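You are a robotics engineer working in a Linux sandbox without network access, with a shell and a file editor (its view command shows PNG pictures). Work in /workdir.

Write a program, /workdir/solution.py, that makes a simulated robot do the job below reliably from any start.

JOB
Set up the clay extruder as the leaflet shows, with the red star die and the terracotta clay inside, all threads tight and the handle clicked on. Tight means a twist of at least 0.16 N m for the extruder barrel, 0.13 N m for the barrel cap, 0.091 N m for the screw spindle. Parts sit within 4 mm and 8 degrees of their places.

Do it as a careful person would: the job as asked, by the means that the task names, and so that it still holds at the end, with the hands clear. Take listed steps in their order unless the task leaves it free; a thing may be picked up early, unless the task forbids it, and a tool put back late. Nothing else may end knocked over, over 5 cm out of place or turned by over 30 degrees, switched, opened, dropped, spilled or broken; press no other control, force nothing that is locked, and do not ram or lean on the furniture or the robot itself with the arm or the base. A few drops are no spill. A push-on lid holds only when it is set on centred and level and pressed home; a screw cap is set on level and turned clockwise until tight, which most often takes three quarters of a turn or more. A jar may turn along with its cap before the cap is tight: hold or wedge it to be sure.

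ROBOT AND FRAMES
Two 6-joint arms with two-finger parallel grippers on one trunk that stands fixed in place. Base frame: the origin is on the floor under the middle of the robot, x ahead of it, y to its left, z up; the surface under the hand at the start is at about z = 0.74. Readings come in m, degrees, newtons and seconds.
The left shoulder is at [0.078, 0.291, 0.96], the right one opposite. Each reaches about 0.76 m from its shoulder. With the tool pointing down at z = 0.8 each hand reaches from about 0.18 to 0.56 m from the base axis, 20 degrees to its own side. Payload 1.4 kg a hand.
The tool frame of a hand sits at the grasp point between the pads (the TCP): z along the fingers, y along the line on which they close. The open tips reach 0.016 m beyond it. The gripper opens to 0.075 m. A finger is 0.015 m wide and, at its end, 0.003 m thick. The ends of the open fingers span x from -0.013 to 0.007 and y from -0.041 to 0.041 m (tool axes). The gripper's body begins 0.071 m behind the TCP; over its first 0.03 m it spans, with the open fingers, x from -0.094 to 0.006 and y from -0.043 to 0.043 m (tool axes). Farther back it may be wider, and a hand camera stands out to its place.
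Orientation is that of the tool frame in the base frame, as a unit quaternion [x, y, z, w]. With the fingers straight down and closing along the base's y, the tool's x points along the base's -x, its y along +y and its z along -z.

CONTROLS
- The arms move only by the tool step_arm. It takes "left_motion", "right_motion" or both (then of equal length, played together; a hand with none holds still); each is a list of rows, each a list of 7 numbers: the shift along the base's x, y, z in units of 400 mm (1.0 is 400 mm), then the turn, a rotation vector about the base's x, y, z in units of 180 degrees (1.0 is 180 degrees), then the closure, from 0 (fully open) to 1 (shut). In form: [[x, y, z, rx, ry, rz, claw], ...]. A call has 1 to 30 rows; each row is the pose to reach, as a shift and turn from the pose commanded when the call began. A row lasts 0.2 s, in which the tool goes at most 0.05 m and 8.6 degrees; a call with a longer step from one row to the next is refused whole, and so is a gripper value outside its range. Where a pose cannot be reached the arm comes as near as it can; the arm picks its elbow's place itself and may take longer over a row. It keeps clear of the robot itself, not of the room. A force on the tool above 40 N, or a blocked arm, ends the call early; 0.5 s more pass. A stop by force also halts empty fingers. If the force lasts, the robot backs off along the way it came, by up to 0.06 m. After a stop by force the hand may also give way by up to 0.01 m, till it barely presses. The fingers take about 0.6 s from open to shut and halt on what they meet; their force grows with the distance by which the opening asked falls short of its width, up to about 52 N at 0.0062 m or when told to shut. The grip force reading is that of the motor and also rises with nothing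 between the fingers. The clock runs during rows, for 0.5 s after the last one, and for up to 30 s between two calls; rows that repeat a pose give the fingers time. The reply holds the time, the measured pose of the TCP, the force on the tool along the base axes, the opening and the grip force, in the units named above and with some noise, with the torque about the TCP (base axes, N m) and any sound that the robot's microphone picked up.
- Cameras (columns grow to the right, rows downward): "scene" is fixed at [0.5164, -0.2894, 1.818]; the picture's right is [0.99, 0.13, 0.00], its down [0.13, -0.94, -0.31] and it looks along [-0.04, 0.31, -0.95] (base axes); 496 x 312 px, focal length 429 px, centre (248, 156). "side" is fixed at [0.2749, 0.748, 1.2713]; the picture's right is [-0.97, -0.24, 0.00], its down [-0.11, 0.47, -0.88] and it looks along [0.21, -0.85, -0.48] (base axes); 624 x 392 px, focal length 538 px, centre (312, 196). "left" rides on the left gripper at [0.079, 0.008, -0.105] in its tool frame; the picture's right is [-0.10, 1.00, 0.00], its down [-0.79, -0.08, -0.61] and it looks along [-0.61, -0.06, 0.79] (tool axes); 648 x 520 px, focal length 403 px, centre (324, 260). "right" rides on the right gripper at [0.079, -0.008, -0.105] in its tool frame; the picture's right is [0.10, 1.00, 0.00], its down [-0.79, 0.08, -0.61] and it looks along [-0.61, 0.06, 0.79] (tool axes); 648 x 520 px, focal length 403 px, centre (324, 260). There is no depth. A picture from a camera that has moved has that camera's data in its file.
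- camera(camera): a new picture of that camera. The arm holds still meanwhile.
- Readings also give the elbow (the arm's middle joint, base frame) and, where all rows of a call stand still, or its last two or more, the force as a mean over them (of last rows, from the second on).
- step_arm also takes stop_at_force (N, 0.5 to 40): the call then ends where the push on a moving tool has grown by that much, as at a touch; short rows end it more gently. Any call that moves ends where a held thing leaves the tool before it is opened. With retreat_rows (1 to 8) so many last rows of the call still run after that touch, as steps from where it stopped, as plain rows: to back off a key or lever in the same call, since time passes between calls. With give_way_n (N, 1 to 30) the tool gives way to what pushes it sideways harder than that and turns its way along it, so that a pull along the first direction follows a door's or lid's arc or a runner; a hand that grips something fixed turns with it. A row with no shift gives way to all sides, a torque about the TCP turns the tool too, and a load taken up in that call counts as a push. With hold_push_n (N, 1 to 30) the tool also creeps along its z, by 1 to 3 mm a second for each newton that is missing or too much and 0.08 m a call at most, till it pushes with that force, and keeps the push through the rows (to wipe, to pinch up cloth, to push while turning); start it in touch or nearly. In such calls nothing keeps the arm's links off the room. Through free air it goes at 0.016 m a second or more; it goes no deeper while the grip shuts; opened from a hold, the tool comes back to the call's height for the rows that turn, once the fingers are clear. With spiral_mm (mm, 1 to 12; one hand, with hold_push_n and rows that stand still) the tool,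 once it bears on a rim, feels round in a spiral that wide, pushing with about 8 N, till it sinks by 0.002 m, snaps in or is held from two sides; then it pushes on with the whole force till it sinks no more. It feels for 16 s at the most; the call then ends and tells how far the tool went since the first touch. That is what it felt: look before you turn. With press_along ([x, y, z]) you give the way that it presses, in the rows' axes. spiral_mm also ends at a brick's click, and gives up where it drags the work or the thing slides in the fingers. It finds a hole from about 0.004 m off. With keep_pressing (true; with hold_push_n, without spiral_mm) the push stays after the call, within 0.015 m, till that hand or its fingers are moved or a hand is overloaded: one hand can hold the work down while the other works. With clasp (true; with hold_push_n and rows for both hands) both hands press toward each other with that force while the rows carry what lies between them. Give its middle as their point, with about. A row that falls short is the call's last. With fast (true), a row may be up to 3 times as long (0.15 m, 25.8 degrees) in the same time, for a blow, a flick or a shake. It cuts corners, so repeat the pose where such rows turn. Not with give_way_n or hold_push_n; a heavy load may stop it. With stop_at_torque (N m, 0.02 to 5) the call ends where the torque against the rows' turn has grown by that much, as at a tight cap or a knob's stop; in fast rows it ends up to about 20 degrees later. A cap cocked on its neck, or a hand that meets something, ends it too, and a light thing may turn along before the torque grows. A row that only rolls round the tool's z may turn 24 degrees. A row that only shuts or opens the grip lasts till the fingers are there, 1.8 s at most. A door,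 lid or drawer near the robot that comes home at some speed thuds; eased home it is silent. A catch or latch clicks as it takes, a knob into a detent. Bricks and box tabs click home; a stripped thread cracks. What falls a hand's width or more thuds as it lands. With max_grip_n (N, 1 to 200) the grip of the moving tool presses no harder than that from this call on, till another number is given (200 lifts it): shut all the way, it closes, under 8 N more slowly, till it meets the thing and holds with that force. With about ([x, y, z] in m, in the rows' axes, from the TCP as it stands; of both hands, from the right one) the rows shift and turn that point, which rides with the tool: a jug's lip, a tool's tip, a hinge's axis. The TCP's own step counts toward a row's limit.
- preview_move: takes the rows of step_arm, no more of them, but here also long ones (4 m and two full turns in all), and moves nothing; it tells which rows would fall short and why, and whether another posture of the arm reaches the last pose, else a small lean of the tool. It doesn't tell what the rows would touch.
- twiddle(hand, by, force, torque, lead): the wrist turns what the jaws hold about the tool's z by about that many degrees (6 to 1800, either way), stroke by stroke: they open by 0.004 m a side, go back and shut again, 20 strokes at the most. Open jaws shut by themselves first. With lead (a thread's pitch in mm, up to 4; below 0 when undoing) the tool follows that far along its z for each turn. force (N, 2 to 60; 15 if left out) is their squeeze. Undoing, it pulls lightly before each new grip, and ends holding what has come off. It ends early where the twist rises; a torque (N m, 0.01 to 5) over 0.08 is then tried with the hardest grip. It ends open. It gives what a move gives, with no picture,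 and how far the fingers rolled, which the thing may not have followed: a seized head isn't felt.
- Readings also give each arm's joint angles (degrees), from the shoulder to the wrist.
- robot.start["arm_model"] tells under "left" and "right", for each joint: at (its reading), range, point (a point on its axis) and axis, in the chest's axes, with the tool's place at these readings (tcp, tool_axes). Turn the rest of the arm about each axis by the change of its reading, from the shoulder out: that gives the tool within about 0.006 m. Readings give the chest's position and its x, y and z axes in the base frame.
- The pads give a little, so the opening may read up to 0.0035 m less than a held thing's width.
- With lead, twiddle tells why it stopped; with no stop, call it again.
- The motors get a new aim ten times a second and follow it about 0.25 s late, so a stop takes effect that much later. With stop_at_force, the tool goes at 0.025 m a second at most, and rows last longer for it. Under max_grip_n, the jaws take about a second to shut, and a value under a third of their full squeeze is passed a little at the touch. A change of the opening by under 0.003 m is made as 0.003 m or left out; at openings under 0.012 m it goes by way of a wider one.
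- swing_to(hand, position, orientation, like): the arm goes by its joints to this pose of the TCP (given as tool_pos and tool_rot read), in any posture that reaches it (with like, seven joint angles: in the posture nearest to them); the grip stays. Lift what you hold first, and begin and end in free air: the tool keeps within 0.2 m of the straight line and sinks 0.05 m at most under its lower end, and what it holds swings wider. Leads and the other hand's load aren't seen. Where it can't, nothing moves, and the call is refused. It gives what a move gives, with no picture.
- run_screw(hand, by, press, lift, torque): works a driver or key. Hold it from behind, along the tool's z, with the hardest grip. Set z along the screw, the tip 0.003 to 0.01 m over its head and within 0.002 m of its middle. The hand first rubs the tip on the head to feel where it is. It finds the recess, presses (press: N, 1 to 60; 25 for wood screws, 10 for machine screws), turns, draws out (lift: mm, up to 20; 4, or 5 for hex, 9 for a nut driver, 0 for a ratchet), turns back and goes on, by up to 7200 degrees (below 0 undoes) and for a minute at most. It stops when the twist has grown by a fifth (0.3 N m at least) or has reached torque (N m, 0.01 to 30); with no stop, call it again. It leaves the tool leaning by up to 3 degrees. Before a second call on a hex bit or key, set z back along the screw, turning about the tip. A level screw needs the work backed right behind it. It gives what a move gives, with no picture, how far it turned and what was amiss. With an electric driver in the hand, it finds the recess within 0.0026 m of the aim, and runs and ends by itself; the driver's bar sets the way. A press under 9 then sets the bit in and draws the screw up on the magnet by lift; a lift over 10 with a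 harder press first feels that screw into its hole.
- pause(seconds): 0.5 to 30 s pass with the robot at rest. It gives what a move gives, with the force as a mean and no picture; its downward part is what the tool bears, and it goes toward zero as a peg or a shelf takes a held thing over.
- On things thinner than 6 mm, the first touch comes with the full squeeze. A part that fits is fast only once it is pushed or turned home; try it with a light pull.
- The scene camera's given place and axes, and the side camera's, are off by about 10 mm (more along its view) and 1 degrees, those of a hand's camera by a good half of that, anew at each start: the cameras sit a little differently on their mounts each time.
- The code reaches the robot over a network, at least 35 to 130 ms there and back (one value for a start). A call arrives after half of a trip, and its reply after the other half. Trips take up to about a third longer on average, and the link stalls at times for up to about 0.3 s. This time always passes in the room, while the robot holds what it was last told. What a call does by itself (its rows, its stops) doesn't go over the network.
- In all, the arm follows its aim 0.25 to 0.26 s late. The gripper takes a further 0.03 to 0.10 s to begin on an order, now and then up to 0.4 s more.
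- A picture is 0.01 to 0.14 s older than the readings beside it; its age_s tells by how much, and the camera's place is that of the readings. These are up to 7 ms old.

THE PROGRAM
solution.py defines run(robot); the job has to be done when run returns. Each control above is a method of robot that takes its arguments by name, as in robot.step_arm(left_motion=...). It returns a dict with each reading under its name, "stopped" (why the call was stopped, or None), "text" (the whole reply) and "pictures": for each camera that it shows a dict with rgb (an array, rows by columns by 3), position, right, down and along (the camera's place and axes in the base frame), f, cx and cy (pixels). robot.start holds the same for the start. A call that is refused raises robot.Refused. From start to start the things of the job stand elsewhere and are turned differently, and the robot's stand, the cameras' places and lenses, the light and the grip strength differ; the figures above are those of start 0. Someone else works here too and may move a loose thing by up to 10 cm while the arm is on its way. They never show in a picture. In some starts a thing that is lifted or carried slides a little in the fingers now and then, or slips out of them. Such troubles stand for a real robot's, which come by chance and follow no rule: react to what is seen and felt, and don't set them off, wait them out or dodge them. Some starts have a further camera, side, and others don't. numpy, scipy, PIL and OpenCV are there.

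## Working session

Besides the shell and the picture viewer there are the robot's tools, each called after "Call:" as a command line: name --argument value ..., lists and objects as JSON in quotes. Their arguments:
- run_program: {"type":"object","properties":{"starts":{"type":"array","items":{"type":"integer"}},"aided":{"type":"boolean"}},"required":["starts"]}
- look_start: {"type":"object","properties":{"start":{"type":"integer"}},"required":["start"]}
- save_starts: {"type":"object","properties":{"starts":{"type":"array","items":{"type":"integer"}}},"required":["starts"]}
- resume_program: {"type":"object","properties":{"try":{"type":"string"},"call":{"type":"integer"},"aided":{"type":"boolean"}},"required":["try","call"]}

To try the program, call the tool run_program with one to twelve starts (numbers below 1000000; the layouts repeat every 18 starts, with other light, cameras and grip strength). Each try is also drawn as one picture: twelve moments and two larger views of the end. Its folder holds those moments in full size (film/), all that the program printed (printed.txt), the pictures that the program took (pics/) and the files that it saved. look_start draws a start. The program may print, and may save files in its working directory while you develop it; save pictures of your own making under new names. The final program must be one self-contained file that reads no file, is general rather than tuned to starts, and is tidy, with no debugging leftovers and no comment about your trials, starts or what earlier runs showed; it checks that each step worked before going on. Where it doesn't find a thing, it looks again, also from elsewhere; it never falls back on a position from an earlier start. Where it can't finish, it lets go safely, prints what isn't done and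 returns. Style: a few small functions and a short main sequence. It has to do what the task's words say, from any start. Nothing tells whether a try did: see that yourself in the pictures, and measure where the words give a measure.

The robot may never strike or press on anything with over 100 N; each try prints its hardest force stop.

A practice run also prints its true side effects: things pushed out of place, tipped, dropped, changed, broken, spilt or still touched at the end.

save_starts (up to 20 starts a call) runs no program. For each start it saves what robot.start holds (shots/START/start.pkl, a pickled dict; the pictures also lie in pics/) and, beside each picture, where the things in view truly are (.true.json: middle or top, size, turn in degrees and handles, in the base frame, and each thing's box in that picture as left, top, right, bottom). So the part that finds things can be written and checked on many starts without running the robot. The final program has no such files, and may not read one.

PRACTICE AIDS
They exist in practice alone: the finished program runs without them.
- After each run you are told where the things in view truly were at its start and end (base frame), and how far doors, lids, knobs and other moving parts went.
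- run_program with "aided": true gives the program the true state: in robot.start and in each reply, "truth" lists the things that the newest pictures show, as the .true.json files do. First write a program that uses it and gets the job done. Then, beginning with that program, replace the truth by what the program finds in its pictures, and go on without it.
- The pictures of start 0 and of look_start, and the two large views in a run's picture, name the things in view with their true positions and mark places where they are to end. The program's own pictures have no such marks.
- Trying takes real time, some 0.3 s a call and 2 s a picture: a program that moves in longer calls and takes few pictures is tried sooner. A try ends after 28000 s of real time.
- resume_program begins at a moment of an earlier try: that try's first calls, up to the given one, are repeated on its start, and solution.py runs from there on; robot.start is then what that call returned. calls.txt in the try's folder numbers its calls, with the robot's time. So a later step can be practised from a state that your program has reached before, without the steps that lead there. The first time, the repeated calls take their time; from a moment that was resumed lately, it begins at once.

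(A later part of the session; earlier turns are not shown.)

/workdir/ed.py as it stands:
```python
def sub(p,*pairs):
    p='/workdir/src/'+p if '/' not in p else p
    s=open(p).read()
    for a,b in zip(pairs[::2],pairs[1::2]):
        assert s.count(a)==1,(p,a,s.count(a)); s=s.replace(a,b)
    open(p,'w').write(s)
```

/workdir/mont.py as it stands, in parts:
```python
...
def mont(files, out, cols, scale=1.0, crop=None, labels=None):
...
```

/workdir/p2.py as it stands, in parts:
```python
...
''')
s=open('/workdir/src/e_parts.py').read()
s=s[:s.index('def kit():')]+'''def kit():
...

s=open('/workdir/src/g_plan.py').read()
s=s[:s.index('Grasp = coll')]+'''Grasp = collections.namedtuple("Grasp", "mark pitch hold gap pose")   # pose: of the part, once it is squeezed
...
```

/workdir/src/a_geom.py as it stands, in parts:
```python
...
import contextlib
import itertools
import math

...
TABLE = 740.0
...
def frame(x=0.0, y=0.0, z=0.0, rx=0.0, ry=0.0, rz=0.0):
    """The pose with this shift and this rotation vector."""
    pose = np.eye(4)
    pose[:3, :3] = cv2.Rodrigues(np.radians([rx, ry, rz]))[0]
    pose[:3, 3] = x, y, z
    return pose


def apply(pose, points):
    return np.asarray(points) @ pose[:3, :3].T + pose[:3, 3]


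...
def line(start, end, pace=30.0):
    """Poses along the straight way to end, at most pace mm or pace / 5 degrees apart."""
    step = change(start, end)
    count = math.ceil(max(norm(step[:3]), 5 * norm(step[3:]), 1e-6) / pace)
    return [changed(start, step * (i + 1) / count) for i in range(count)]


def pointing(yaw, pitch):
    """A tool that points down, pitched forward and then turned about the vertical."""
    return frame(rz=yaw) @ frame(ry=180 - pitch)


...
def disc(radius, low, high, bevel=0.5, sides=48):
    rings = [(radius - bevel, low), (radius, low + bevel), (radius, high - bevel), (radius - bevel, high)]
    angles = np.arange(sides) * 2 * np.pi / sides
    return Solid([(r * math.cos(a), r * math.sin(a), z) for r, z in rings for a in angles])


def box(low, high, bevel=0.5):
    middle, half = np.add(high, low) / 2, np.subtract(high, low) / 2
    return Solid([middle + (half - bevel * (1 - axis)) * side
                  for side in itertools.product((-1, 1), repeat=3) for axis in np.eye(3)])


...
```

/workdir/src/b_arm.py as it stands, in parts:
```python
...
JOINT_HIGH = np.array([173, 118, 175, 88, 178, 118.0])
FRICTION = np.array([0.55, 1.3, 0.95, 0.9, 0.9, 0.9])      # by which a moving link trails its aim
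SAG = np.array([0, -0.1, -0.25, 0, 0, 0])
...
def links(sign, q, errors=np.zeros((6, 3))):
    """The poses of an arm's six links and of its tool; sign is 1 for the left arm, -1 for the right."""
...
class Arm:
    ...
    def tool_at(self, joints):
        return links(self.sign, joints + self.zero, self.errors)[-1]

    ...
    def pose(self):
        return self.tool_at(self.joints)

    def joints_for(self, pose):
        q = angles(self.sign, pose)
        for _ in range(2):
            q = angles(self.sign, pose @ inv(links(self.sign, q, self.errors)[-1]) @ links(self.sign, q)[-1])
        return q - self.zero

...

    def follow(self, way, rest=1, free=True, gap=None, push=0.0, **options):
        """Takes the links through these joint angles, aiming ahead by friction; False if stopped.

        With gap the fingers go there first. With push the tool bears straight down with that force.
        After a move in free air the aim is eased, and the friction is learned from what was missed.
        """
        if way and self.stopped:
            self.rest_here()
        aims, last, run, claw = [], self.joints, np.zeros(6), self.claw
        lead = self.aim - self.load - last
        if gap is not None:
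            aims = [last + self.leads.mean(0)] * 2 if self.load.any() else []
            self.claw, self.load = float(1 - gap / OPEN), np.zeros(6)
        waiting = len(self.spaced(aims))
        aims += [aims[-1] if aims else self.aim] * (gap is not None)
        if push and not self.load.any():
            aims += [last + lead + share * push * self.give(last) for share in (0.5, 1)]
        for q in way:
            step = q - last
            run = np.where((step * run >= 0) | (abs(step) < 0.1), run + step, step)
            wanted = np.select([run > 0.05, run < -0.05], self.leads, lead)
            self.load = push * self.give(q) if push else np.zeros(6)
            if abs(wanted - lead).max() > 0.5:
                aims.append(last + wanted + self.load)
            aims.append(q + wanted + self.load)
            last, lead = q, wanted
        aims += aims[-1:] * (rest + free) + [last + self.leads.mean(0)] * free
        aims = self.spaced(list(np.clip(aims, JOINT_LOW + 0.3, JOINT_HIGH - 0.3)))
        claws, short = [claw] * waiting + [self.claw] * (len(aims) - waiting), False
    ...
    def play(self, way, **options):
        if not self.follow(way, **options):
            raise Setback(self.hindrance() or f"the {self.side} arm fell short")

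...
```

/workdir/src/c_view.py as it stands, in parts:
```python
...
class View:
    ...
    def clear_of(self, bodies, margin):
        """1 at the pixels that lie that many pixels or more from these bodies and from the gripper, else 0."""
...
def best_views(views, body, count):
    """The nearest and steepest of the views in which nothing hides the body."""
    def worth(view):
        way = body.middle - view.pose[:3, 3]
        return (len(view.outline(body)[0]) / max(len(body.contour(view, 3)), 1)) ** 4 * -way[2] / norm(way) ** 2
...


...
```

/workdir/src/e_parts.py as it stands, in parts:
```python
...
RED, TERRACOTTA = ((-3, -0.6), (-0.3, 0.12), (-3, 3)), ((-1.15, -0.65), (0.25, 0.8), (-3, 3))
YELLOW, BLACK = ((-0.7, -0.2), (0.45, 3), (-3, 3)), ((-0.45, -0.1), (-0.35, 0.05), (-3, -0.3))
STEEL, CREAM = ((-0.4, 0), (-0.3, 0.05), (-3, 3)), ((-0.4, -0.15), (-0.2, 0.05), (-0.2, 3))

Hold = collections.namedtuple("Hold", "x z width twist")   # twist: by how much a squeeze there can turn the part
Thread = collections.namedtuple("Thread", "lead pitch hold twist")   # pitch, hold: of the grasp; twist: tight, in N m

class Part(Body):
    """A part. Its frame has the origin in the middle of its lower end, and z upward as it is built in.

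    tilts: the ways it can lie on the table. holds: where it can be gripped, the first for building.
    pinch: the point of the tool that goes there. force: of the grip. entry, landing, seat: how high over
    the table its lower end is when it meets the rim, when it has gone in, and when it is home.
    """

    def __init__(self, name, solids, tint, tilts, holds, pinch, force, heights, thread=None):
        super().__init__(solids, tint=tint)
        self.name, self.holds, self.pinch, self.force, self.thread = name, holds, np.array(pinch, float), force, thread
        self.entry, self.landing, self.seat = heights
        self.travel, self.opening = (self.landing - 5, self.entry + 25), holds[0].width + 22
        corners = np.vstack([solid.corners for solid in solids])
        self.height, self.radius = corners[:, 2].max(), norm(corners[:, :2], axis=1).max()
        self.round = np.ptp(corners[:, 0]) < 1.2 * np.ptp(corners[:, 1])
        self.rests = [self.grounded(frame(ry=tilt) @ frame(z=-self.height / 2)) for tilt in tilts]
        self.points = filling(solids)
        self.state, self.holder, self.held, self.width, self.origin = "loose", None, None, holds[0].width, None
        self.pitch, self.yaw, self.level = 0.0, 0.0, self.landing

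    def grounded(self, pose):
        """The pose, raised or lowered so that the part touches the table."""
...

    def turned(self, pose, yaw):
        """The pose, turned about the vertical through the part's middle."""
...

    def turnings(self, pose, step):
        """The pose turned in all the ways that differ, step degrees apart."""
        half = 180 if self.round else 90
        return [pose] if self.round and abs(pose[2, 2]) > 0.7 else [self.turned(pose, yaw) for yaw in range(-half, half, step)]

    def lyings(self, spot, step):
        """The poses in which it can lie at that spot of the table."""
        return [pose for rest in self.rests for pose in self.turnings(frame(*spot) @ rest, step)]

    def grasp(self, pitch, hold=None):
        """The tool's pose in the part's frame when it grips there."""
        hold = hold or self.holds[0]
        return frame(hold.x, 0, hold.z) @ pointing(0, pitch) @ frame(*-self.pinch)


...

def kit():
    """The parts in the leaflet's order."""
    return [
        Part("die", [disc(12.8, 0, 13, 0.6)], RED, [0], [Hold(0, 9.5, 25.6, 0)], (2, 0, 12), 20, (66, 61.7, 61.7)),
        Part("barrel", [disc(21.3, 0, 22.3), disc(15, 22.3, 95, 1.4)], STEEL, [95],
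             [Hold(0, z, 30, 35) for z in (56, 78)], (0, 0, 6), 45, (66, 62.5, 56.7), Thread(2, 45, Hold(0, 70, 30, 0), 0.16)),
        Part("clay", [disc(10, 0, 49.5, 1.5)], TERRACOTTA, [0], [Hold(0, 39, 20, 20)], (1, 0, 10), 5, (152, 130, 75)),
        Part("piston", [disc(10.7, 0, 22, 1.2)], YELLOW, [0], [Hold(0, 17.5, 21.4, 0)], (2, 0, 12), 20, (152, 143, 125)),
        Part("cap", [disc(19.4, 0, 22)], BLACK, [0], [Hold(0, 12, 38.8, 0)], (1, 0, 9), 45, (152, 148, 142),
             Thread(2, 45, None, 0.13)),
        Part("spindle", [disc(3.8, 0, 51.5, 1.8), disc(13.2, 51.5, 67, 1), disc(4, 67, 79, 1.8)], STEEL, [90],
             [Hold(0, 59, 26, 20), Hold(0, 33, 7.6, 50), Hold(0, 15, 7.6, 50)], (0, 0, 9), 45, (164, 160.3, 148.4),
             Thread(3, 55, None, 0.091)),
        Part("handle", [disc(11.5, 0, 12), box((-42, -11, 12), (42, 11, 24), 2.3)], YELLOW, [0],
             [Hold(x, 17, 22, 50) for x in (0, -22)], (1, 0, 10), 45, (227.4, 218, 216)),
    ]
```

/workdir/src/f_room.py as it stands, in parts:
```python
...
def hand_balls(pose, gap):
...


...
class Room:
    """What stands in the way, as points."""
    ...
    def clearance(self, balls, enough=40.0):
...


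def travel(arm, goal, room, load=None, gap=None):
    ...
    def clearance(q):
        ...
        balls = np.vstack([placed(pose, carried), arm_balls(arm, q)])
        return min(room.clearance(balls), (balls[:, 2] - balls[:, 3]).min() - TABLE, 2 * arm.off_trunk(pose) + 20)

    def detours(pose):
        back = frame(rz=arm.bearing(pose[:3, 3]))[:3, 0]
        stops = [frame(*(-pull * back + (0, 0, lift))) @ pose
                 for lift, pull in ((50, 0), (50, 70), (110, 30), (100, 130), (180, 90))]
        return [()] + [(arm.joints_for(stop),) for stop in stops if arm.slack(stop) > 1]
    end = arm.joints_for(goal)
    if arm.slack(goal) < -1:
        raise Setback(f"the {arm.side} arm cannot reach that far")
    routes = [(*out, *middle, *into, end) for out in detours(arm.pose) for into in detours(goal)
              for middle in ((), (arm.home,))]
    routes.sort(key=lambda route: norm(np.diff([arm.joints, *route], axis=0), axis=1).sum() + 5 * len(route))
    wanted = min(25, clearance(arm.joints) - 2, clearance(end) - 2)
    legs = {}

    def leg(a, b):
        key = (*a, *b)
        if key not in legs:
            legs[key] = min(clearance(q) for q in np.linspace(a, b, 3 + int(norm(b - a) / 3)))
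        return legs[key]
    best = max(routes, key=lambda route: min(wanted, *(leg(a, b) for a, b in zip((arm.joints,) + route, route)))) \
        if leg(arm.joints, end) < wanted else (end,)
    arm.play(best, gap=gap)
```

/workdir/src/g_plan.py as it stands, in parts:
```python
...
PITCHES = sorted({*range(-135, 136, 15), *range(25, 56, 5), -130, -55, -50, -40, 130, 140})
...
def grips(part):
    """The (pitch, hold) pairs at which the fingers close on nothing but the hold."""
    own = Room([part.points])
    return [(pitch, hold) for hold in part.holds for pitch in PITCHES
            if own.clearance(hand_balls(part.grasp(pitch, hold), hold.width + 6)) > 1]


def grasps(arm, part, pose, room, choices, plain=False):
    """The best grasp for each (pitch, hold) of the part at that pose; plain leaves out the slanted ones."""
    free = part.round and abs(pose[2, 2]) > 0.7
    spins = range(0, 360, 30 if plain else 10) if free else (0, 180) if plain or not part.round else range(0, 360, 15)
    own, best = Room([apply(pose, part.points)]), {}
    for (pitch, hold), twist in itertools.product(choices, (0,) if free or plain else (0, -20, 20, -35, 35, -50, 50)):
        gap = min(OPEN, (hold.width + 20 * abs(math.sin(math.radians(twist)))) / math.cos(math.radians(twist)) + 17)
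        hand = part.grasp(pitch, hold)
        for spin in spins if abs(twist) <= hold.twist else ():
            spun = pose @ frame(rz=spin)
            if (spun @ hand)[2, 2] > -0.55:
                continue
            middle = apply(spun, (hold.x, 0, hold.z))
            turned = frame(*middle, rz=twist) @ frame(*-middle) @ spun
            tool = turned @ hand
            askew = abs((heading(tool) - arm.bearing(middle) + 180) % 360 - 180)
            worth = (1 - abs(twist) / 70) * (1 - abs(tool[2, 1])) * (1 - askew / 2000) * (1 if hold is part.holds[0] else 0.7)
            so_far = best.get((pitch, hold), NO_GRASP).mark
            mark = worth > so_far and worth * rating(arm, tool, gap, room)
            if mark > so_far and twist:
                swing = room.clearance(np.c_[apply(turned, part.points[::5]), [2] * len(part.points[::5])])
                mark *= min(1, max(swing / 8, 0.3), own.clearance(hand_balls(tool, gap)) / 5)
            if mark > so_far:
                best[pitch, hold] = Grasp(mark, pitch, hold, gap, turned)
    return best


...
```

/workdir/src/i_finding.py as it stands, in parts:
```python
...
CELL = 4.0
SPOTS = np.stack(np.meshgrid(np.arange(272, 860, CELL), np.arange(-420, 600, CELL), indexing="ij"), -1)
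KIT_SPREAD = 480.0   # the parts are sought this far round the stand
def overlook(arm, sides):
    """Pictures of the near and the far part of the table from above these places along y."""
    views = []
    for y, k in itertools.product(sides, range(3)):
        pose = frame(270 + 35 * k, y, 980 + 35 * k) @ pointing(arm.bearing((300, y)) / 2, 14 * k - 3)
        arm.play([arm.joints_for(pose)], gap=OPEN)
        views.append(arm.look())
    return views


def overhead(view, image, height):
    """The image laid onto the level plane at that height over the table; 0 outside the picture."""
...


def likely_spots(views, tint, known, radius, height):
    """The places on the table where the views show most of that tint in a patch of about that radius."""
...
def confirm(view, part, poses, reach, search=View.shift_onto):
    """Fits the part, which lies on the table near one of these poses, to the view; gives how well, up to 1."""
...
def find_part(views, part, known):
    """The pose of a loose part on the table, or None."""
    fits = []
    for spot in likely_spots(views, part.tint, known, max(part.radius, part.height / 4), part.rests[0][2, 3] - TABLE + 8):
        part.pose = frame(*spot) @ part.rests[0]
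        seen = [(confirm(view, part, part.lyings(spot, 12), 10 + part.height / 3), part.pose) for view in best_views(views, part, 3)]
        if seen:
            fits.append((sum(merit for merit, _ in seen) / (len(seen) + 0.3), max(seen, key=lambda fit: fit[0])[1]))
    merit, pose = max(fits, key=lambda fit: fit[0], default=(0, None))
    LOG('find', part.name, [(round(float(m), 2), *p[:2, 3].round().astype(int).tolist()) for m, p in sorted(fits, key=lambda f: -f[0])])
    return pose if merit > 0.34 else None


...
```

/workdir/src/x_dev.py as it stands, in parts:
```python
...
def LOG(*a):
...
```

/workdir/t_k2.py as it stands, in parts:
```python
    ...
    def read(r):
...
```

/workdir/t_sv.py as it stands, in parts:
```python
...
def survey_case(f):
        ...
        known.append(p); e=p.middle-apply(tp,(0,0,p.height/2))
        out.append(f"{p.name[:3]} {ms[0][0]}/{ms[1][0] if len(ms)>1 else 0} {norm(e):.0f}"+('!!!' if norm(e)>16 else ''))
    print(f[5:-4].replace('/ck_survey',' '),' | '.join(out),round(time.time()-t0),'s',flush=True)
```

```bash
cd /workdir; cp -r src bak/src_2010; cat ed.py; python3 - <<'E'
from ed import sub
sub('src/b_arm.py','''        lead = self.aim - self.load - last
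''','''        lead = self.aim - self.load - last
''')
sub('src/b_arm.py','''wanted = np.select([run > 0.05, run < -0.05], self.leads, lead)''','''wanted = np.select([run > 0.05, run < -0.05], self.leads_at(q), lead)''')
sub('src/b_arm.py','''    def follow(self, way,''','''    def leads_at(self, q):
        """By how far the joints must be aimed ahead either way; the shoulder's friction grows with the reach."""
        reach = norm(apply(links(self.sign, q)[5], (60, 0, 0))[:2] - (60, 300 * self.sign))
        return self.leads * [1, (reach + 30) / 430, 1, 1, 1, 1]

    def follow(self, way,''')
sub('src/b_arm.py','FRICTION = np.array([0.55, 1.3, 0.95, 0.9, 0.9, 0.9]) ','FRICTION = np.array([0.45, 1.2, 1.0, 1.05, 0.9, 0.9])')
sub('src/f_room.py','''    wanted = min(25, clearance(arm.joints) - 2, clearance(end) - 2)
    legs = {}

    def leg(a, b):
        key = (*a, *b)
        if key not in legs:
            legs[key] = min(clearance(q) for q in np.linspace(a, b, 3 + int(norm(b - a) / 3)))
        return legs[key]
    best = max(routes, key=lambda route: min(wanted, *(leg(a, b) for a, b in zip((arm.joints,) + route, route)))) \\
        if leg(arm.joints, end) < wanted else (end,)
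    arm.play(best, gap=gap)
''','''    ends = [(arm.tool_at(q)[:3, 3], clearance(q) - 3) for q in (start, end)]

    @functools.cache
    def lack(a, b):
        """By how much a leg comes too close; the room it needs grows with the distance from the two ends."""
        way = np.linspace(a, b, 3 + int(math.dist(a, b) / 3))
        return max(min(35, *(least + 0.3 * norm(arm.tool_at(q)[:3, 3] - place) for place, least in ends)) - clearance(q)
                   for q in way)
    best = (math.inf, None)
    for route in routes:
        stops = [tuple(q) for q in (start, *route)]
        if best[0] > 0 and all(lack(a, b) < best[0] - 1 for a, b in zip(stops, stops[1:])):
            best = (max(map(lack, stops, stops[1:])), route)
    LOG('  travel', arm.side, len(best[1]), round(best[0], 1), [round(float(least)) for _, least in ends])
    arm.play(list(np.repeat(best[1], 2, 0)[:-1]), gap=gap)
''')
sub('src/f_room.py','''    end = arm.joints_for(goal)
''','''    start, end = arm.joints, arm.joints_for(goal)
''')
sub('src/f_room.py','np.diff([arm.joints, *route], axis=0)','np.diff([start, *route], axis=0)')
sub('src/a_geom.py','import itertools\n','import functools\nimport itertools\n')
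E
grep -n "FRICTION =" -A2 src/b_arm.py; cat sim.py | head -150
```

```text
def sub(p,*pairs):
    p='/workdir/src/'+p if '/' not in p else p
    s=open(p).read()
    for a,b in zip(pairs[::2],pairs[1::2]):
        assert s.count(a)==1,(p,a,s.count(a)); s=s.replace(a,b)
    open(p,'w').write(s)
5:FRICTION = np.array([0.45, 1.2, 1.0, 1.05, 0.9, 0.9])     # by which a moving link trails its aim
6-SAG = np.array([0, -0.1, -0.25, 0, 0, 0])
7-STIFFNESS = np.array([1.4, 1.4, 1.4, 0.7, 0.175, 0.175])    # N m for each degree
"""crude stand-in robot for catching program errors: python3 sim.py layout [files]"""
import sys,pickle,json,glob,os,numpy as np,cv2,time
G={'__name__':'sol'}; exec(compile(open(os.environ.get('SOL','/workdir/solution.py')).read(),'solution.py','exec'),G); globals().update({k:v for k,v in G.items() if not k.startswith('__')})
NAMES=dict(die='star die',barrel='extruder barrel',clay='terracotta clay roll',piston='brass piston',cap='barrel cap',spindle='screw spindle',handle='tee handle')
STANDS={**{k:(510,50) for k in(0,4,16)},1:(560,50),7:(510,100),2:(510,250),15:(510,250),**{k:(510,150) for k in(3,10,11,12,13,14)},5:(460,300),8:(460,300),6:(510,100),17:(510,100),9:(560,100)}
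COL=dict(die=(130,30,25),barrel=(120,122,118),clay=(150,70,35),piston=(120,95,35),cap=(45,45,42),spindle=(125,125,120),handle=(190,145,30))
G['fit_mount']=lambda v:True
ARMS={}; _i=Arm.__init__
def init(s,robot,side): _i(s,robot,side); ARMS[side]=s
Arm.__init__=init
class Sim:
    class Refused(Exception): pass
    def __init__(s,n):
        st=pickle.load(open(f'/workdir/shots/{n}/start.pkl','rb')); s.T={}; s.st=st; s.t=0; s.calls=0; s.pics=0
        for f in glob.glob(f'/workdir/shots/{n}/pics/*.true.json'): s.T.update({t['name']:t for t in json.load(open(f))['things']})
        s.stand=Body(STAND,frame(*STANDS[n%18],TABLE)); s.parts=kit(); s.turn={}
        for p in s.parts:
            t=s.T[NAMES[p.name]]; p.pose=frame(*np.array(t['centre'])*1000,rz=t['yaw'])@{'barrel':frame(ry=95),'spindle':frame(ry=-90)}.get(p.name,np.eye(4))@frame(z=-p.height/2)
        s.other=[(Body([box(-np.array(t['size'])*500,np.array(t['size'])*500)],frame(*np.array(t['centre'])*1000,rz=t['yaw'])),(170,130,85) if 'block' in k else (30,60,130)) for k,t in s.T.items() if k not in NAMES.values() and 'extruder' not in k]
        s.q={a:np.delete(st[a+'_joint angles'],2) for a in('left','right')}; s.sg=dict(left=1,right=-1)
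        s.cmd={a:links(s.sg[a],s.q[a])[-1] for a in s.q}; s.gap=dict(left=75,right=75); s.held={}; s.mz=0
        s.mount={a:inv(s.cmd[a])@camera_pose(st['pictures'][a]) for a in s.q}
        s.start=dict(s.reply(),pictures={c:s.shot(c) for c in st['pictures']})
    def tool(s,a): return links(s.sg[a],s.q[a])[-1]
    def truth(s):
        T=dict(s.T)
        for p in s.parts:
            up=p.pose[2,2]>.7; v=p.pose[:3,0] if up else p.pose[:3,2]*(1 if p.name=='barrel' else -1)
            T[NAMES[p.name]]=dict(name=NAMES[p.name],centre=list(p.middle/1000),yaw=round(math.degrees(math.atan2(v[1],v[0]))),tilt=0 if up else 90,size=s.T[NAMES[p.name]]['size'])
        T['extruder stand']=dict(name='extruder stand',centre=list((s.stand.pose[:3,3]+(2.5,0,33))/1000),yaw=-90,tilt=0,size=[.13,.105,.066]); return list(T.values())
    def reply(s,text='',stopped=None):
        r=dict(t=round(s.t,1),text=text,stopped=stopped,truth=s.truth())
        for a in s.q:
            P=s.tool(a); r.update({a+'_tool_pos':list(P[:3,3]/1000),a+'_tool_rot':list(Rotation.from_matrix(P[:3,:3]).as_quat()),a+'_force':[0,0,0],a+'_moment':[0,0,s.mz],a+'_finger_gap':s.gap[a]/1000,a+'_gripper_force':0,a+'_joint angles':list(np.insert(s.q[a],2,0))})
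        return r
    def shot(s,c):
        p=dict(s.st['pictures'][c]); h,w=p['rgb'].shape[:2]; P=s.tool(c)@s.mount[c] if c in s.q else camera_pose(p)
        im=np.zeros((h*2,w*2,3),np.uint8); im[:]=(62,92,72); I=inv(P); S=[]
        bodies=[(s.stand,(150,145,125))]+[(q,COL[q.name]) for q in s.parts]+s.other+[(Fingers(s.tool(a),s.gap[a]),(30,28,25)) for a in s.q]
        for b,col in bodies:
            for k,so in enumerate(b.solids):
                v=apply(I@b.pose,so.corners)
                if v[:,2].min()>10: S.append((np.linalg.norm(v.mean(0)),v,np.array(col)*(1-.13*(k%3))))
        for _,v,col in sorted(S,key=lambda x:-x[0]):
            u=((v[:,:2]/v[:,2:]*p['f']+(p['cx'],p['cy']))*2-.5)*16
            cv2.fillConvexPoly(im,cv2.convexHull(np.clip(u,-1e6,1e6).astype(np.int32)),col.tolist(),cv2.LINE_8,4)
        p.update(rgb=cv2.resize(im,(w,h),interpolation=cv2.INTER_AREA),position=list(P[:3,3]/1000),right=list(P[:3,0]),down=list(P[:3,1]),along=list(P[:3,2])); return p
    def camera(s,camera): s.pics+=1; return dict(pictures={camera:s.shot(camera)},truth=s.truth())
    def pause(s,seconds): s.t+=seconds; return s.reply()
    def swing_to(s,hand,**k): s.cmd[hand]=s.tool(hand); return s.reply()
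    def step_arm(s,left_motion=None,right_motion=None,**o):
        a='left' if left_motion else 'right'; rows=left_motion or right_motion; c0=s.cmd[a]; last=np.zeros(6); s.calls+=1; text=''
        assert 0<len(rows)<=30; json.dumps([rows,o]); s.t+=.6+.2*len(rows); load=ARMS[a].load if a in ARMS else 0; q0=s.q[a]; h0=heading(s.tool(a))
        for row in rows:
            d=np.array(row[:6])*[400,400,400,180,180,180]
            if norm((d-last)[:3])>50 or norm(change(frame(*last),frame(*d))[3:])>8.6 or not 0<=row[6]<=1: raise s.Refused('step')
            last=d; s.cmd[a]=changed(c0,d); q=angles(s.sg[a],s.cmd[a]); gap=75*(1-row[6])
            if a in s.held and gap>s.gap[a]+1:
                p,_=s.held.pop(a); s.t+=.5
                if norm(p.pose[:2,3]-s.stand.pose[:2,3])<8:
                    p.pose=frame(*s.stand.pose[:3,3]+(0,0,max(p.seat,p.landing-s.turn.get(p.name,0)/360*p.thread.lead) if p.thread else p.seat),rz=heading(p.pose))
                else: p.pose=raised(p.pose,TABLE-apply(p.pose,np.vstack([x.corners for x in p.solids]))[:,2].min())
            if a not in s.held:
                if gap<1 and s.gap[a]>1:
                    s.t+=1; h0=heading(s.tool(a))
                    for p in s.parts:
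                        if norm(apply(p.pose,p.points)-apply(s.tool(a),(0,0,9)),axis=1).min()<3 and p.name not in('die','clay','piston')[:3*(norm(p.pose[:2,3]-s.stand.pose[:2,3])<8)]: s.held[a]=(p,inv(s.tool(a))@p.pose); gap=p.width-1
                s.gap[a]=gap
            on=a in s.held and np.any(load)
            if not on or row is rows[-1]: s.q[a]=np.clip(s.q[a],q-load-SAG-FRICTION,q-load-SAG+FRICTION)
            if (s.q[a]<JOINT_LOW-3).any() or (s.q[a]>JOINT_HIGH+3).any(): text='out of reach'
            if a in s.held: s.held[a][0].pose=s.tool(a)@s.held[a][1]
        s.mz=0
        if a in s.held and norm(s.held[a][0].pose[:2,3]-s.stand.pose[:2,3])<8 and np.any(load):
            p=s.held[a][0]; s.turn[p.name]=s.turn.get(p.name,0)+h0-heading(s.tool(a)); s.mz=.15+.5*(s.turn[p.name]>360/p.thread.lead*(p.landing-p.seat) if p.thread else 0)
            if p.name=='handle' and norm(load)>4: text='heard: snap'
        return s.reply(text)
if __name__=='__main__':
    os.makedirs('/tmp/sim',exist_ok=True); os.chdir('/tmp/sim'); t0=time.time(); r=Sim(int(sys.argv[1])); G['run'](r)
    os.system(f'cp lines.txt lines{sys.argv[1]}.txt')
    print('layout',sys.argv[1],'calls',r.calls,'pics',r.pics,'sim',round(r.t),'real',round(time.time()-t0),[(p.name[:3],*(p.pose[:3,3]-r.stand.pose[:3,3]).round().astype(int).tolist()) for p in r.parts])
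```

```bash
cd /workdir; python3 - <<'E'
from ed import sub
sub('src/e_parts.py','''Hold = collections.namedtuple("Hold", "x z width twist")   # twist: by how much a squeeze there can turn the part
''','''# twist: by how much a squeeze there can turn the part; roll: 90 if the fingers close along the part's z
Hold = collections.namedtuple("Hold", "x z width twist roll", defaults=[0])
''',
'''    tilts: the ways it can lie on the table. holds: where it can be gripped, the first for building.
''','''    tilts: the ways it can lie on the table, the first as it comes and the others after a fall.
    holds: where it can be gripped, the first for building.
''',
'''        self.rests = [self.grounded(frame(ry=tilt) @ frame(z=-self.height / 2)) for tilt in tilts]
''','''        self.even, self.fallen = len(solids) == 1, False   # even: the outline is the same at both ends
        self.rests = [self.grounded(frame(0, 0, 0, *tilt, 0) @ frame(z=-self.height / 2)) for tilt in tilts]
''',
'''    def turnings(self, pose, step):
        """The pose turned in all the ways that differ, step degrees apart."""
        half = 180 if self.round else 90
        return [pose] if self.round and abs(pose[2, 2]) > 0.7 else [self.turned(pose, yaw) for yaw in range(-half, half, step)]

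    def lyings(self, spot, step):
        """The poses in which it can lie at that spot of the table."""
        return [pose for rest in self.rests for pose in self.turnings(frame(*spot) @ rest, step)]
''','''    def flipped(self, pose):
        return pose @ frame(z=self.height, ry=180)

    def turnings(self, pose, step):
        """The pose turned in all the ways whose outlines differ, step degrees apart."""
        stands = abs(pose[2, 2]) > 0.7
        half = 90 if stands or self.even else 180
        return [pose] if stands and self.round else [self.turned(pose, yaw) for yaw in range(-half, half, step)]

    def lyings(self, spot, step):
        """The poses in which it can lie at that spot of the table."""
        rests = self.rests if self.fallen else self.rests[:1]
        return [pose for rest in rests for pose in self.turnings(frame(*spot) @ rest, step)]
''',
'''return frame(hold.x, 0, hold.z) @ pointing(0, pitch)''','''return frame(hold.x, 0, hold.z, rx=hold.roll) @ pointing(0, pitch)''')
s=open('src/e_parts.py').read()
s=s[:s.index('def kit():')]+'''def kit():
    """The parts in the leaflet's order. The handle's last tilt is one from which it topples onto its hub."""
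    ends = [(0, 0), (0, 90)]
    return [
        Part("die", [disc(12.8, 0, 13, 0.6)], RED, ends, [Hold(0, 9.5, 25.6, 20)], (2, 0, 12), 20, (66, 61.7, 61.7)),
        Part("barrel", [disc(21.3, 0, 22.3), disc(15, 22.3, 95, 1.4)], STEEL, [(0, 95), (0, 0)],
             [Hold(0, z, 30, 35) for z in (56, 78)], (0, 0, 6), 45, (66, 62.5, 56.7), Thread(2, 45, Hold(0, 70, 30, 0), 0.16)),
        Part("clay", [disc(10, 0, 49.5, 1.5)], TERRACOTTA, ends, [Hold(0, 39, 20, 20)], (1, 0, 10), 5, (152, 130, 75)),
        Part("piston", [disc(10.7, 0, 22, 1.2)], YELLOW, ends, [Hold(0, 17.5, 21.4, 20)], (2, 0, 12), 20, (152, 143, 125)),
        Part("cap", [disc(19.4, 0, 22)], BLACK, ends + [(0, -90)], [Hold(0, z, 38.8, 20) for z in (12, 7)], (1, 0, 9), 45,
             (152, 148, 142), Thread(2, 45, None, 0.13)),
        Part("spindle", [disc(3.8, 0, 51.5, 1.8), disc(13.2, 51.5, 67, 1), disc(4, 67, 79, 1.8)], STEEL, [(0, 90)],
             [Hold(0, 59, 26, 20), Hold(0, 33, 7.6, 50), Hold(0, 15, 7.6, 50)], (0, 0, 9), 45, (164, 160.3, 148.4),
             Thread(3, 55, None, 0.091)),
        Part("handle", [disc(11.5, 0, 12), box((-42, -11, 12), (42, 11, 24), 2.3)], YELLOW, [(0, 0), (0, 180), (90, 0), (0, 72)],
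             [Hold(0, 17, 22, 50), Hold(-22, 17, 22, 50), Hold(0, 12, 24, 20, 90)], (1, 0, 10), 45, (227.4, 218, 216)),
    ]


'''
open('src/e_parts.py','w').write(s)
sub('src/g_plan.py','''    own = Room([part.points])
    return [(pitch, hold) for hold in part.holds for pitch in PITCHES
            if own.clearance(hand_balls(part.grasp(pitch, hold), hold.width + 6)) > 1]
''','''    def fouls(pitch, hold):
        x, y, z = apply(inv(part.grasp(pitch, hold)), part.points).T
        return ((x < 10) & (x > 0.88 * z - 22) & (z < 19) & ((abs(y) > hold.width / 2 + 0.8) | (z < -64))).any()
    return [(pitch, hold) for hold in part.holds for pitch in PITCHES if not fouls(pitch, hold)]
''',
'''    own, best = Room([apply(pose, part.points)]), {}
''','''    ends = [pose, part.flipped(pose)] if part.even and not part.thread and not free else [pose]
    alike, own, best = [end @ frame(rz=spin) for end in ends for spin in spins], Room([apply(pose, part.points)]), {}
''',
'''        for spin in spins if abs(twist) <= hold.twist else ():
            spun = pose @ frame(rz=spin)
''','''        for spun in alike if abs(twist) <= hold.twist else ():
''')
E
cat > t_x2.py <<'E'
exec(open('dev.py').read())
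for part in kit():
    own=Room([part.points]); old={(p,h) for h in part.holds for p in PITCHES if own.clearance(hand_balls(part.grasp(p,h),h.width+6))>1}; new=set(grips(part))
    for h in part.holds: print(part.name,tuple(h),'lost',sorted(p for p,k in old-new if k==h),'won',sorted(p for p,k in new-old if k==h),'missing',[p for p in PITCHES if (p,h) not in new])
E
OMP_NUM_THREADS=1 python3 t_x2.py; cat t_plan.py
```

```text
die (0, 9.5, 25.6, 20, 0) lost [] won [] missing []
barrel (0, 56, 30, 35, 0) lost [-105] won [] missing [-135, -130, -120, -105]
barrel (0, 78, 30, 35, 0) lost [] won [] missing [-135, -130, -120]
clay (0, 39, 20, 20, 0) lost [] won [] missing []
piston (0, 17.5, 21.4, 20, 0) lost [] won [] missing []
cap (0, 12, 38.8, 20, 0) lost [] won [] missing []
cap (0, 7, 38.8, 20, 0) lost [] won [] missing []
spindle (0, 59, 26, 20, 0) lost [] won [] missing []
spindle (0, 33, 7.6, 50, 0) lost [-55, -50] won [] missing [-55, -50, -45, -40, -30, -15, 0, 15, 25, 30, 35, 40, 45, 50, 55, 60, 75, 90]
spindle (0, 15, 7.6, 50, 0) lost [-30, 75] won [] missing [-30, -15, 0, 15, 25, 30, 35, 40, 45, 50, 55, 60, 75]
handle (0, 17, 22, 50, 0) lost [] won [] missing []
handle (-22, 17, 22, 50, 0) lost [] won [] missing []
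handle (0, 12, 24, 20, 90) lost [] won [] missing []
from dev import *
import json,time
exec(open('e2.py').read().split('def setup')[0])
STANDS={**{k:(510,50) for k in(0,4,16)},1:(560,50),7:(510,100),2:(510,250),15:(510,250),**{k:(510,150) for k in(3,10,11,12,13,14)},5:(460,300),8:(460,300),6:(510,100),17:(510,100),9:(560,100)}
def truth_of(n):
    T={}
    for f in glob.glob(f'shots/{n}/pics/*.true.json'):
        for t in json.load(open(f))['things']: T[t['name']]=t
    return T
def fake_cell(n):
    global TRUTH
    T=truth_of(n); TRUTH=T.get
    cell=Cell(Fake(start(n))); cell.tower.pose=frame(*STANDS[n%18],TABLE)
    for a in (cell.left,cell.right):
        a.home=a.joints_for(frame(270,400*a.sign,980)@pointing(10*a.sign,0)); a.joints=a.home
    for p in cell.parts: p.pose=true_pose(p) if NAMES[p.name] in T else None
    cl=[]
    for k,t in T.items():
        if k not in NAMES.values() and k!='extruder stand' and 'leaflet' not in k:
            h=np.array(t['size'])*500; cl.append(apply(frame(*centre(k),rz=t['yaw']),filling([box(-h,h)],6)))
    cell.clutter=np.vstack(cl); return cell
if __name__=='__main__':
  for n in map(int,sys.argv[1:]):
    cell=fake_cell(n); L,R=cell.left,cell.right; out=[]; t0=time.time()
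    for part in cell.parts:
        if part.pose is None: out.append(part.name+'?'); continue
        suits=building_grips(cell,part); g=building_grasp(cell,part,part.pose,cell.room(None,part),suits)
        s=f"{part.name[:3]} {g.mark:.1f}@{g.pitch}"
        if g.mark<.6:
            m,arm,take,pose=staging(cell,part,cell.room(None,part),suits)
            s+=f" >{m:.1f}"+(f"{arm.side[0]}@{take.pitch}/h{part.holds.index(take.hold)}/g{take.gap:.0f} {apply(pose,(0,0,part.height/2))[:2].round().astype(int)}" if arm else '')
        out.append(s); cell.add(part)
    print(n,' | '.join(out),round(time.time()-t0),'s',flush=True)
```

```bash
cd /workdir; cat > t_x3.py <<'E'
from t_sv import *
ims=[]
for f in ['runs/030_start133/ck_survey58.pkl','runs/030_start126/ck_survey58.pkl','runs/030_start134/ck_survey58.pkl']:
    if not os.path.exists(f): f=glob.glob(os.path.dirname(f)+'/ck_survey*')[0]
    cell,views,F=survey_case(f)
    S=np.stack(np.meshgrid(np.arange(120,900,2.),np.arange(-600,760,2.),indexing='ij'),-1); dev.SPOTS=S
    m=[v.clear_of([],5) for v in views]
    tot=sum(overhead(v,k,0) for v,k in zip(views,m)); rgb=np.dstack([sum(overhead(v,v.rgb[...,c]*k,0) for v,k in zip(views,m))/(tot+1e-3) for c in range(3)])
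    im=np.uint8(rgb[::-1,::-1].clip(0,255)).copy()
    for x in (200,272,860): cv2.line(im,(0,(900-x)//2),(680,(900-x)//2),(255,255,0),1)
    for y in (-420,600): cv2.line(im,((760-y)//2,0),((760-y)//2,390),(255,255,0),1)
    ims+= [im,cv2.applyColorMap(np.uint8(tot[::-1,::-1]*40),cv2.COLORMAP_JET)[...,::-1].copy()]
mont(ims,'o.png',2)
E
OMP_NUM_THREADS=1 python3 t_x3.py
```

```text
(no output)
```

View /workdir/o.png

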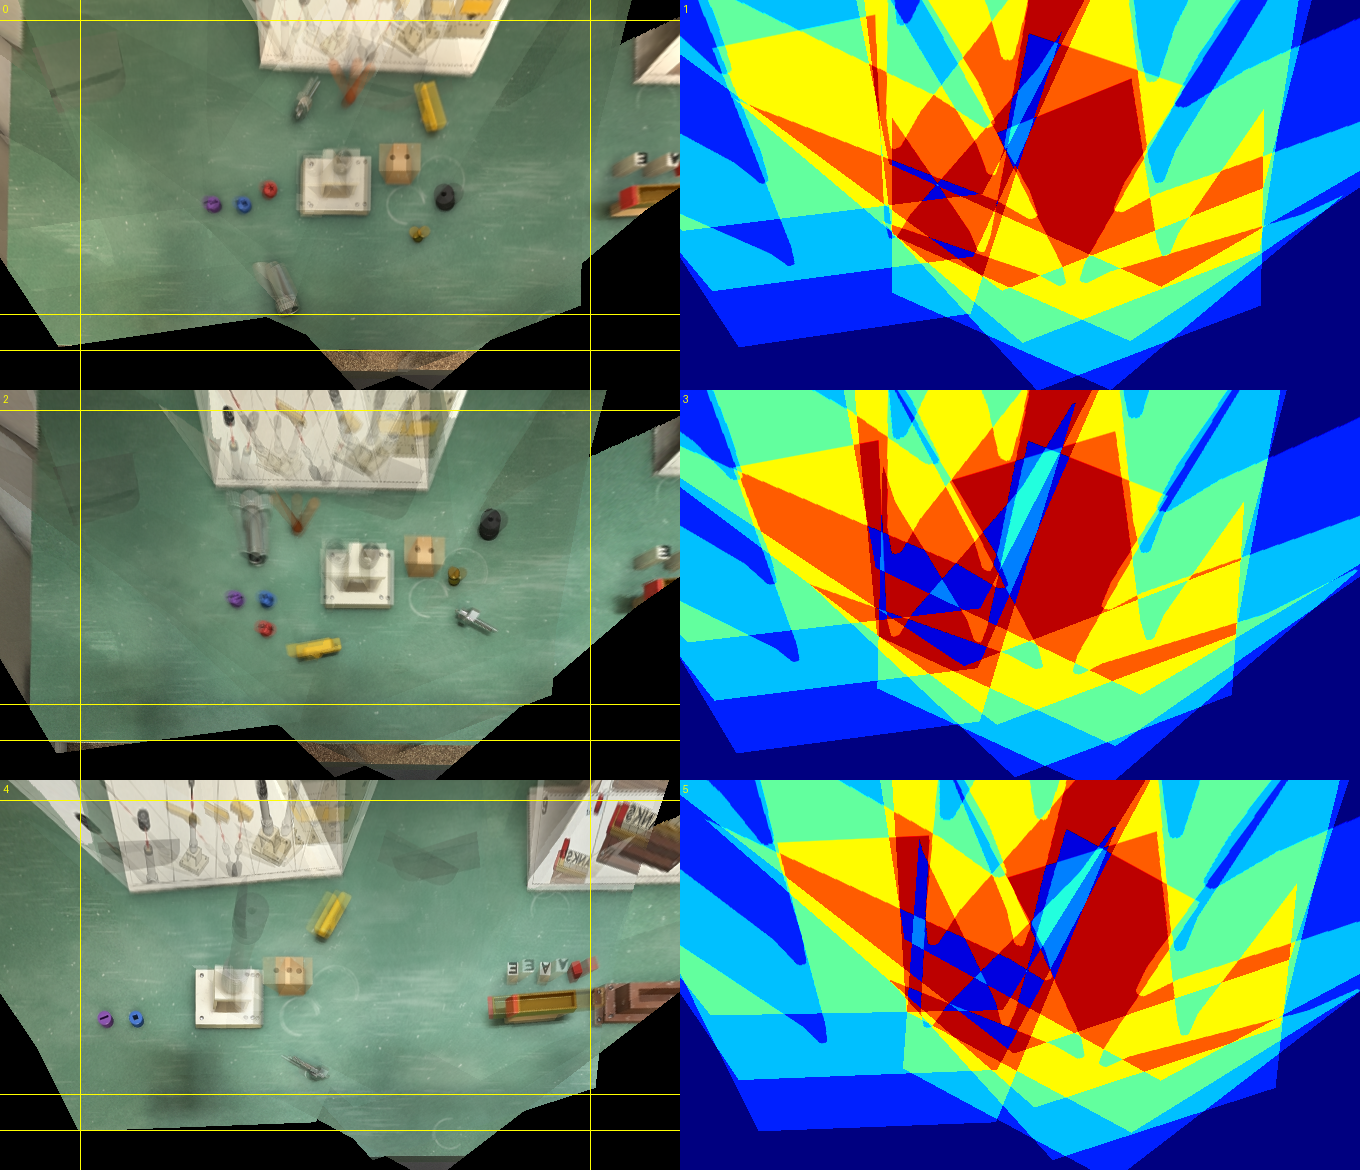

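```bash
cd /workdir; python3 - <<'E'
from ed import sub
sub('src/i_finding.py','np.arange(272, 860, CELL)','np.arange(216, 860, CELL)',
'itertools.product(sides, range(3))','itertools.product(sides, range(-1, 3))',
'''    fits = []
    for spot in likely_spots(views, part.tint, known, max(part.radius, part.height / 4), part.rests[0][2, 3] - TABLE + 8):
        part.pose = frame(*spot) @ part.rests[0]
        seen = [(confirm(view, part, part.lyings(spot, 12), 10 + part.height / 3), part.pose) for view in best_views(views, part, 3)]
        if seen:
            fits.append((sum(merit for merit, _ in seen) / (len(seen) + 0.3), max(seen, key=lambda fit: fit[0])[1]))
    merit, pose = max(fits, key=lambda fit: fit[0], default=(0, None))
    LOG('find', part.name, [(round(float(m), 2), *p[:2, 3].round().astype(int).tolist()) for m, p in sorted(fits, key=lambda f: -f[0])])
    return pose if merit > 0.34 else None
''','''    guesses, fits = [], []
    for spot in likely_spots(views, part.tint, known, max(part.radius, part.height / 4), part.rests[0][2, 3] - TABLE + 8):
        part.pose = frame(*spot) @ part.rests[0]
        guesses += [(confirm(view, part, part.lyings(spot, 12), 14 + part.height / 3), part.pose)
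                    for view in best_views(views, part, 3)]
    for _, guess in sorted(guesses, key=lambda guess: -guess[0])[:5]:
        part.pose = guess
        merits = [confirm(view, part, [guess], 12) for view in best_views(views, part, 3)]
        fits.append((sum(merits) / (len(merits) + 0.3), guess))
    merit, pose = max(fits, key=lambda fit: fit[0], default=(0, None))
    LOG('find', part.name, [(round(float(m), 2), *apply(p, (0, 0, part.height / 2))[:2].round().astype(int).tolist(), round(float(p[2, 2]), 1)) for m, p in sorted(fits, key=lambda f: -f[0])])
    return pose if merit > 0.34 else None
''',
'''    """The pose of a loose part on the table, or None."""''','''    """The pose of a loose part on the table, or None. What one view suggests is put to the test in the others."""''')
E
sed -i 's/out.append(f"{p.name\[:3\]} {ms\[0\]\[0\]}\/{ms\[1\]\[0\] if len(ms)>1 else 0} {norm(e):.0f}"/other=[m[0] for m in ms if math.dist(m[1:3],ms[0][1:3])>25]+[0]; out.append(f"{p.name[:3]} {ms[0][0]}\/{other[0]} {norm(e):.0f}"/' t_sv.py; tail -3 /tmp/collect.out; OMP_NUM_THREADS=1 timeout 550 python3 t_sv.py 030 0/1
```

```text
Setback: there is no way to take the piston
Not built in: piston, cap, spindle, handle
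030_start129 30 398
030_start126 331 han 0.8/0 6 | cap 0.81/0.18 5 | spi 0.65/0.17 8 8 s
030_start126 409 han 0.8/0 4 | cap 0.8/0 2 | spi 0.62/0.43 4 8 s
030_start126 501 han 0.8/0 2 | cap 0.8/0.15 3 | spi 0.64/0.35 1 8 s
030_start126 58 bar 0.68/0.24 5 | han 0.8/0.23 2 | cap 0.81/0 4 | spi 0.65/0.32 2 | cla 0.8/0.14 8 | die 0.82/0 4 | pis 0.82/0 1 14 s
030_start127 436 han 0.79/0 3 | spi 0.58/0.27 2 5 s
030_start127 493 han 0.81/0 1 | spi 0.62/0.27 4 5 s
030_start127 58 bar 0.72/0.3 4 | han 0.78/0.19 2 | cap 0.8/0.26 1 | spi 0.61/0.28 3 | cla 0.77/0 3 | die 0.83/0 3 | pis 0.8/0 4 12 s
030_start128 58 bar 0.71/0.41 4 | han 0.79/0.25 2 | cap 0.68/0.17 3 | spi 0.62/0.22 1 | cla 0.84/0.22 3 | die 0.81/0 2 | pis 0.78/0 3 16 s
030_start128 83 bar 0.7/0.26 2 | han 0.79/0.21 2 | cap 0.79/0.14 1 | spi 0.64/0.3 1 | cla 0.84/0 3 | die 0.81/0 3 | pis 0.78/0 1 14 s
030_start129 278 han 0.81/0.25 4 | cap 0.79/0.16 5 | spi 0.58/0.15 3 | pis 0.75/0 7 10 s
030_start129 298 han 0.81/0.18 4 | cap 0.75/0.15 5 | spi 0.58/0.27 5 | pis 0.74/0 5 9 s
030_start129 318 han 0.81/0.23 5 | cap 0.79/0.16 5 | spi 0.61/0.14 4 | pis 0.74/0 4 10 s
030_start129 58 bar 0.68/0.24 7 | han 0.82/0.26 2 | cap 0.8/0.15 2 | spi 0.59/0.16 2 | cla 0.81/0 5 | die 0.82/0 3 | pis 0.81/0 3 16 s
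030_start130 285 han 0.75/0 6 | cap 0.8/0.21 8 | spi 0.6/0.17 6 9 s
030_start130 58 bar 0.69/0.24 5 | han 0.78/0.23 3 | cap 0.81/0.22 2 | spi 0.53/0.16 2 | cla 0.81/0.14 13 | die 0.79/0 3 | pis 0.8/0 2 17 s
030_start131 54 bar 0.69/0.26 2 | han 0.78/0.3 1 | cap 0.79/0.15 1 | spi 0.6/0.4 1 | cla 0.83/0 3 | die 0.82/0 1 | pis 0.82/0 2 15 s
030_start132 450 han 0.8/0 3 | spi NONE [(0.29, 719, 248, -0.0)] true [510.  95. 899.] 5 s
030_start132 58 bar 0.58/0.3 7 | han 0.79/0.26 1 | cap 0.82/0.13 2 | spi 0.63/0.25 1 | cla 0.79/0 3 | die 0.79/0 1 | pis 0.78/0 2 13 s
030_start133 133 bar 0.67/0.29 7 | han 0.77/0.26 3 | cap 0.82/0.15 2 | spi 0.57/0.28 5 | cla 0.75/0 12 | pis 0.8/0 4 12 s
030_start133 153 bar 0.75/0.32 4 | han 0.67/0.2 4 | cap 0.8/0 5 | spi 0.45/0.29 5 | cla 0.75/0 4 | pis 0.8/0 3 11 s
030_start133 58 bar 0.62/0.26 2 | han 0.71/0.21 5 | cap 0.82/0.2 1 | spi 0.59/0.25 3 | cla 0.54/0 2 | die 0.8/0 8 | pis 0.81/0 2 13 s
030_start133 83 bar 0.69/0.27 2 | han 0.78/0.26 2 | cap 0.82/0.14 1 | spi 0.58/0.31 3 | cla 0.75/0 12 | die 0.81/0 2 | pis 0.81/0 1 12 s
030_start134 113 bar 0.64/0.22 4 | han 0.79/0.21 4 | cap 0.77/0.14 5 | spi 0.63/0.29 2 | cla 0.8/0 1 | pis 0.79/0 3 10 s
030_start134 449 han 0.8/0 7 | spi 0.65/0.23 9 5 s
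030_start134 56 bar 0.71/0.26 4 | han 0.77/0.21 5 | cap 0.77/0.19 4 | spi 0.65/0.33 4 | cla 0.79/0 3 | die 0.84/0 1 | pis 0.79/0 2 11 s
030_start136 58 bar 0.72/0.3 4 | han 0.8/0.17 2 | cap 0.75/0.19 2 | spi 0.69/0.33 4 | cla 0.82/0.11 6 | die 0.81/0 1 | pis 0.78/0 3 13 s
030_start139 300 han 0.74/0 6 | cap 0.79/0.16 3 | spi 0.63/0.34 2 7 s
030_start139 58 bar 0.7/0.28 8 | han 0.71/0.2 9 | cap 0.78/0.19 2 | spi 0.55/0.33 5 | cla 0.82/0.22 9 | die 0.83/0 4 | pis 0.82/0 8 13 s
030_start142 450 han 0.81/0 3 | spi 0.58/0.15 1 6 s
030_start142 58 bar 0.74/0.3 3 | han 0.79/0.26 4 | cap 0.8/0.15 1 | spi 0.57/0.18 2 | cla 0.8/0 4 | die 0.83/0 3 | pis 0.78/0 6 13 s
```

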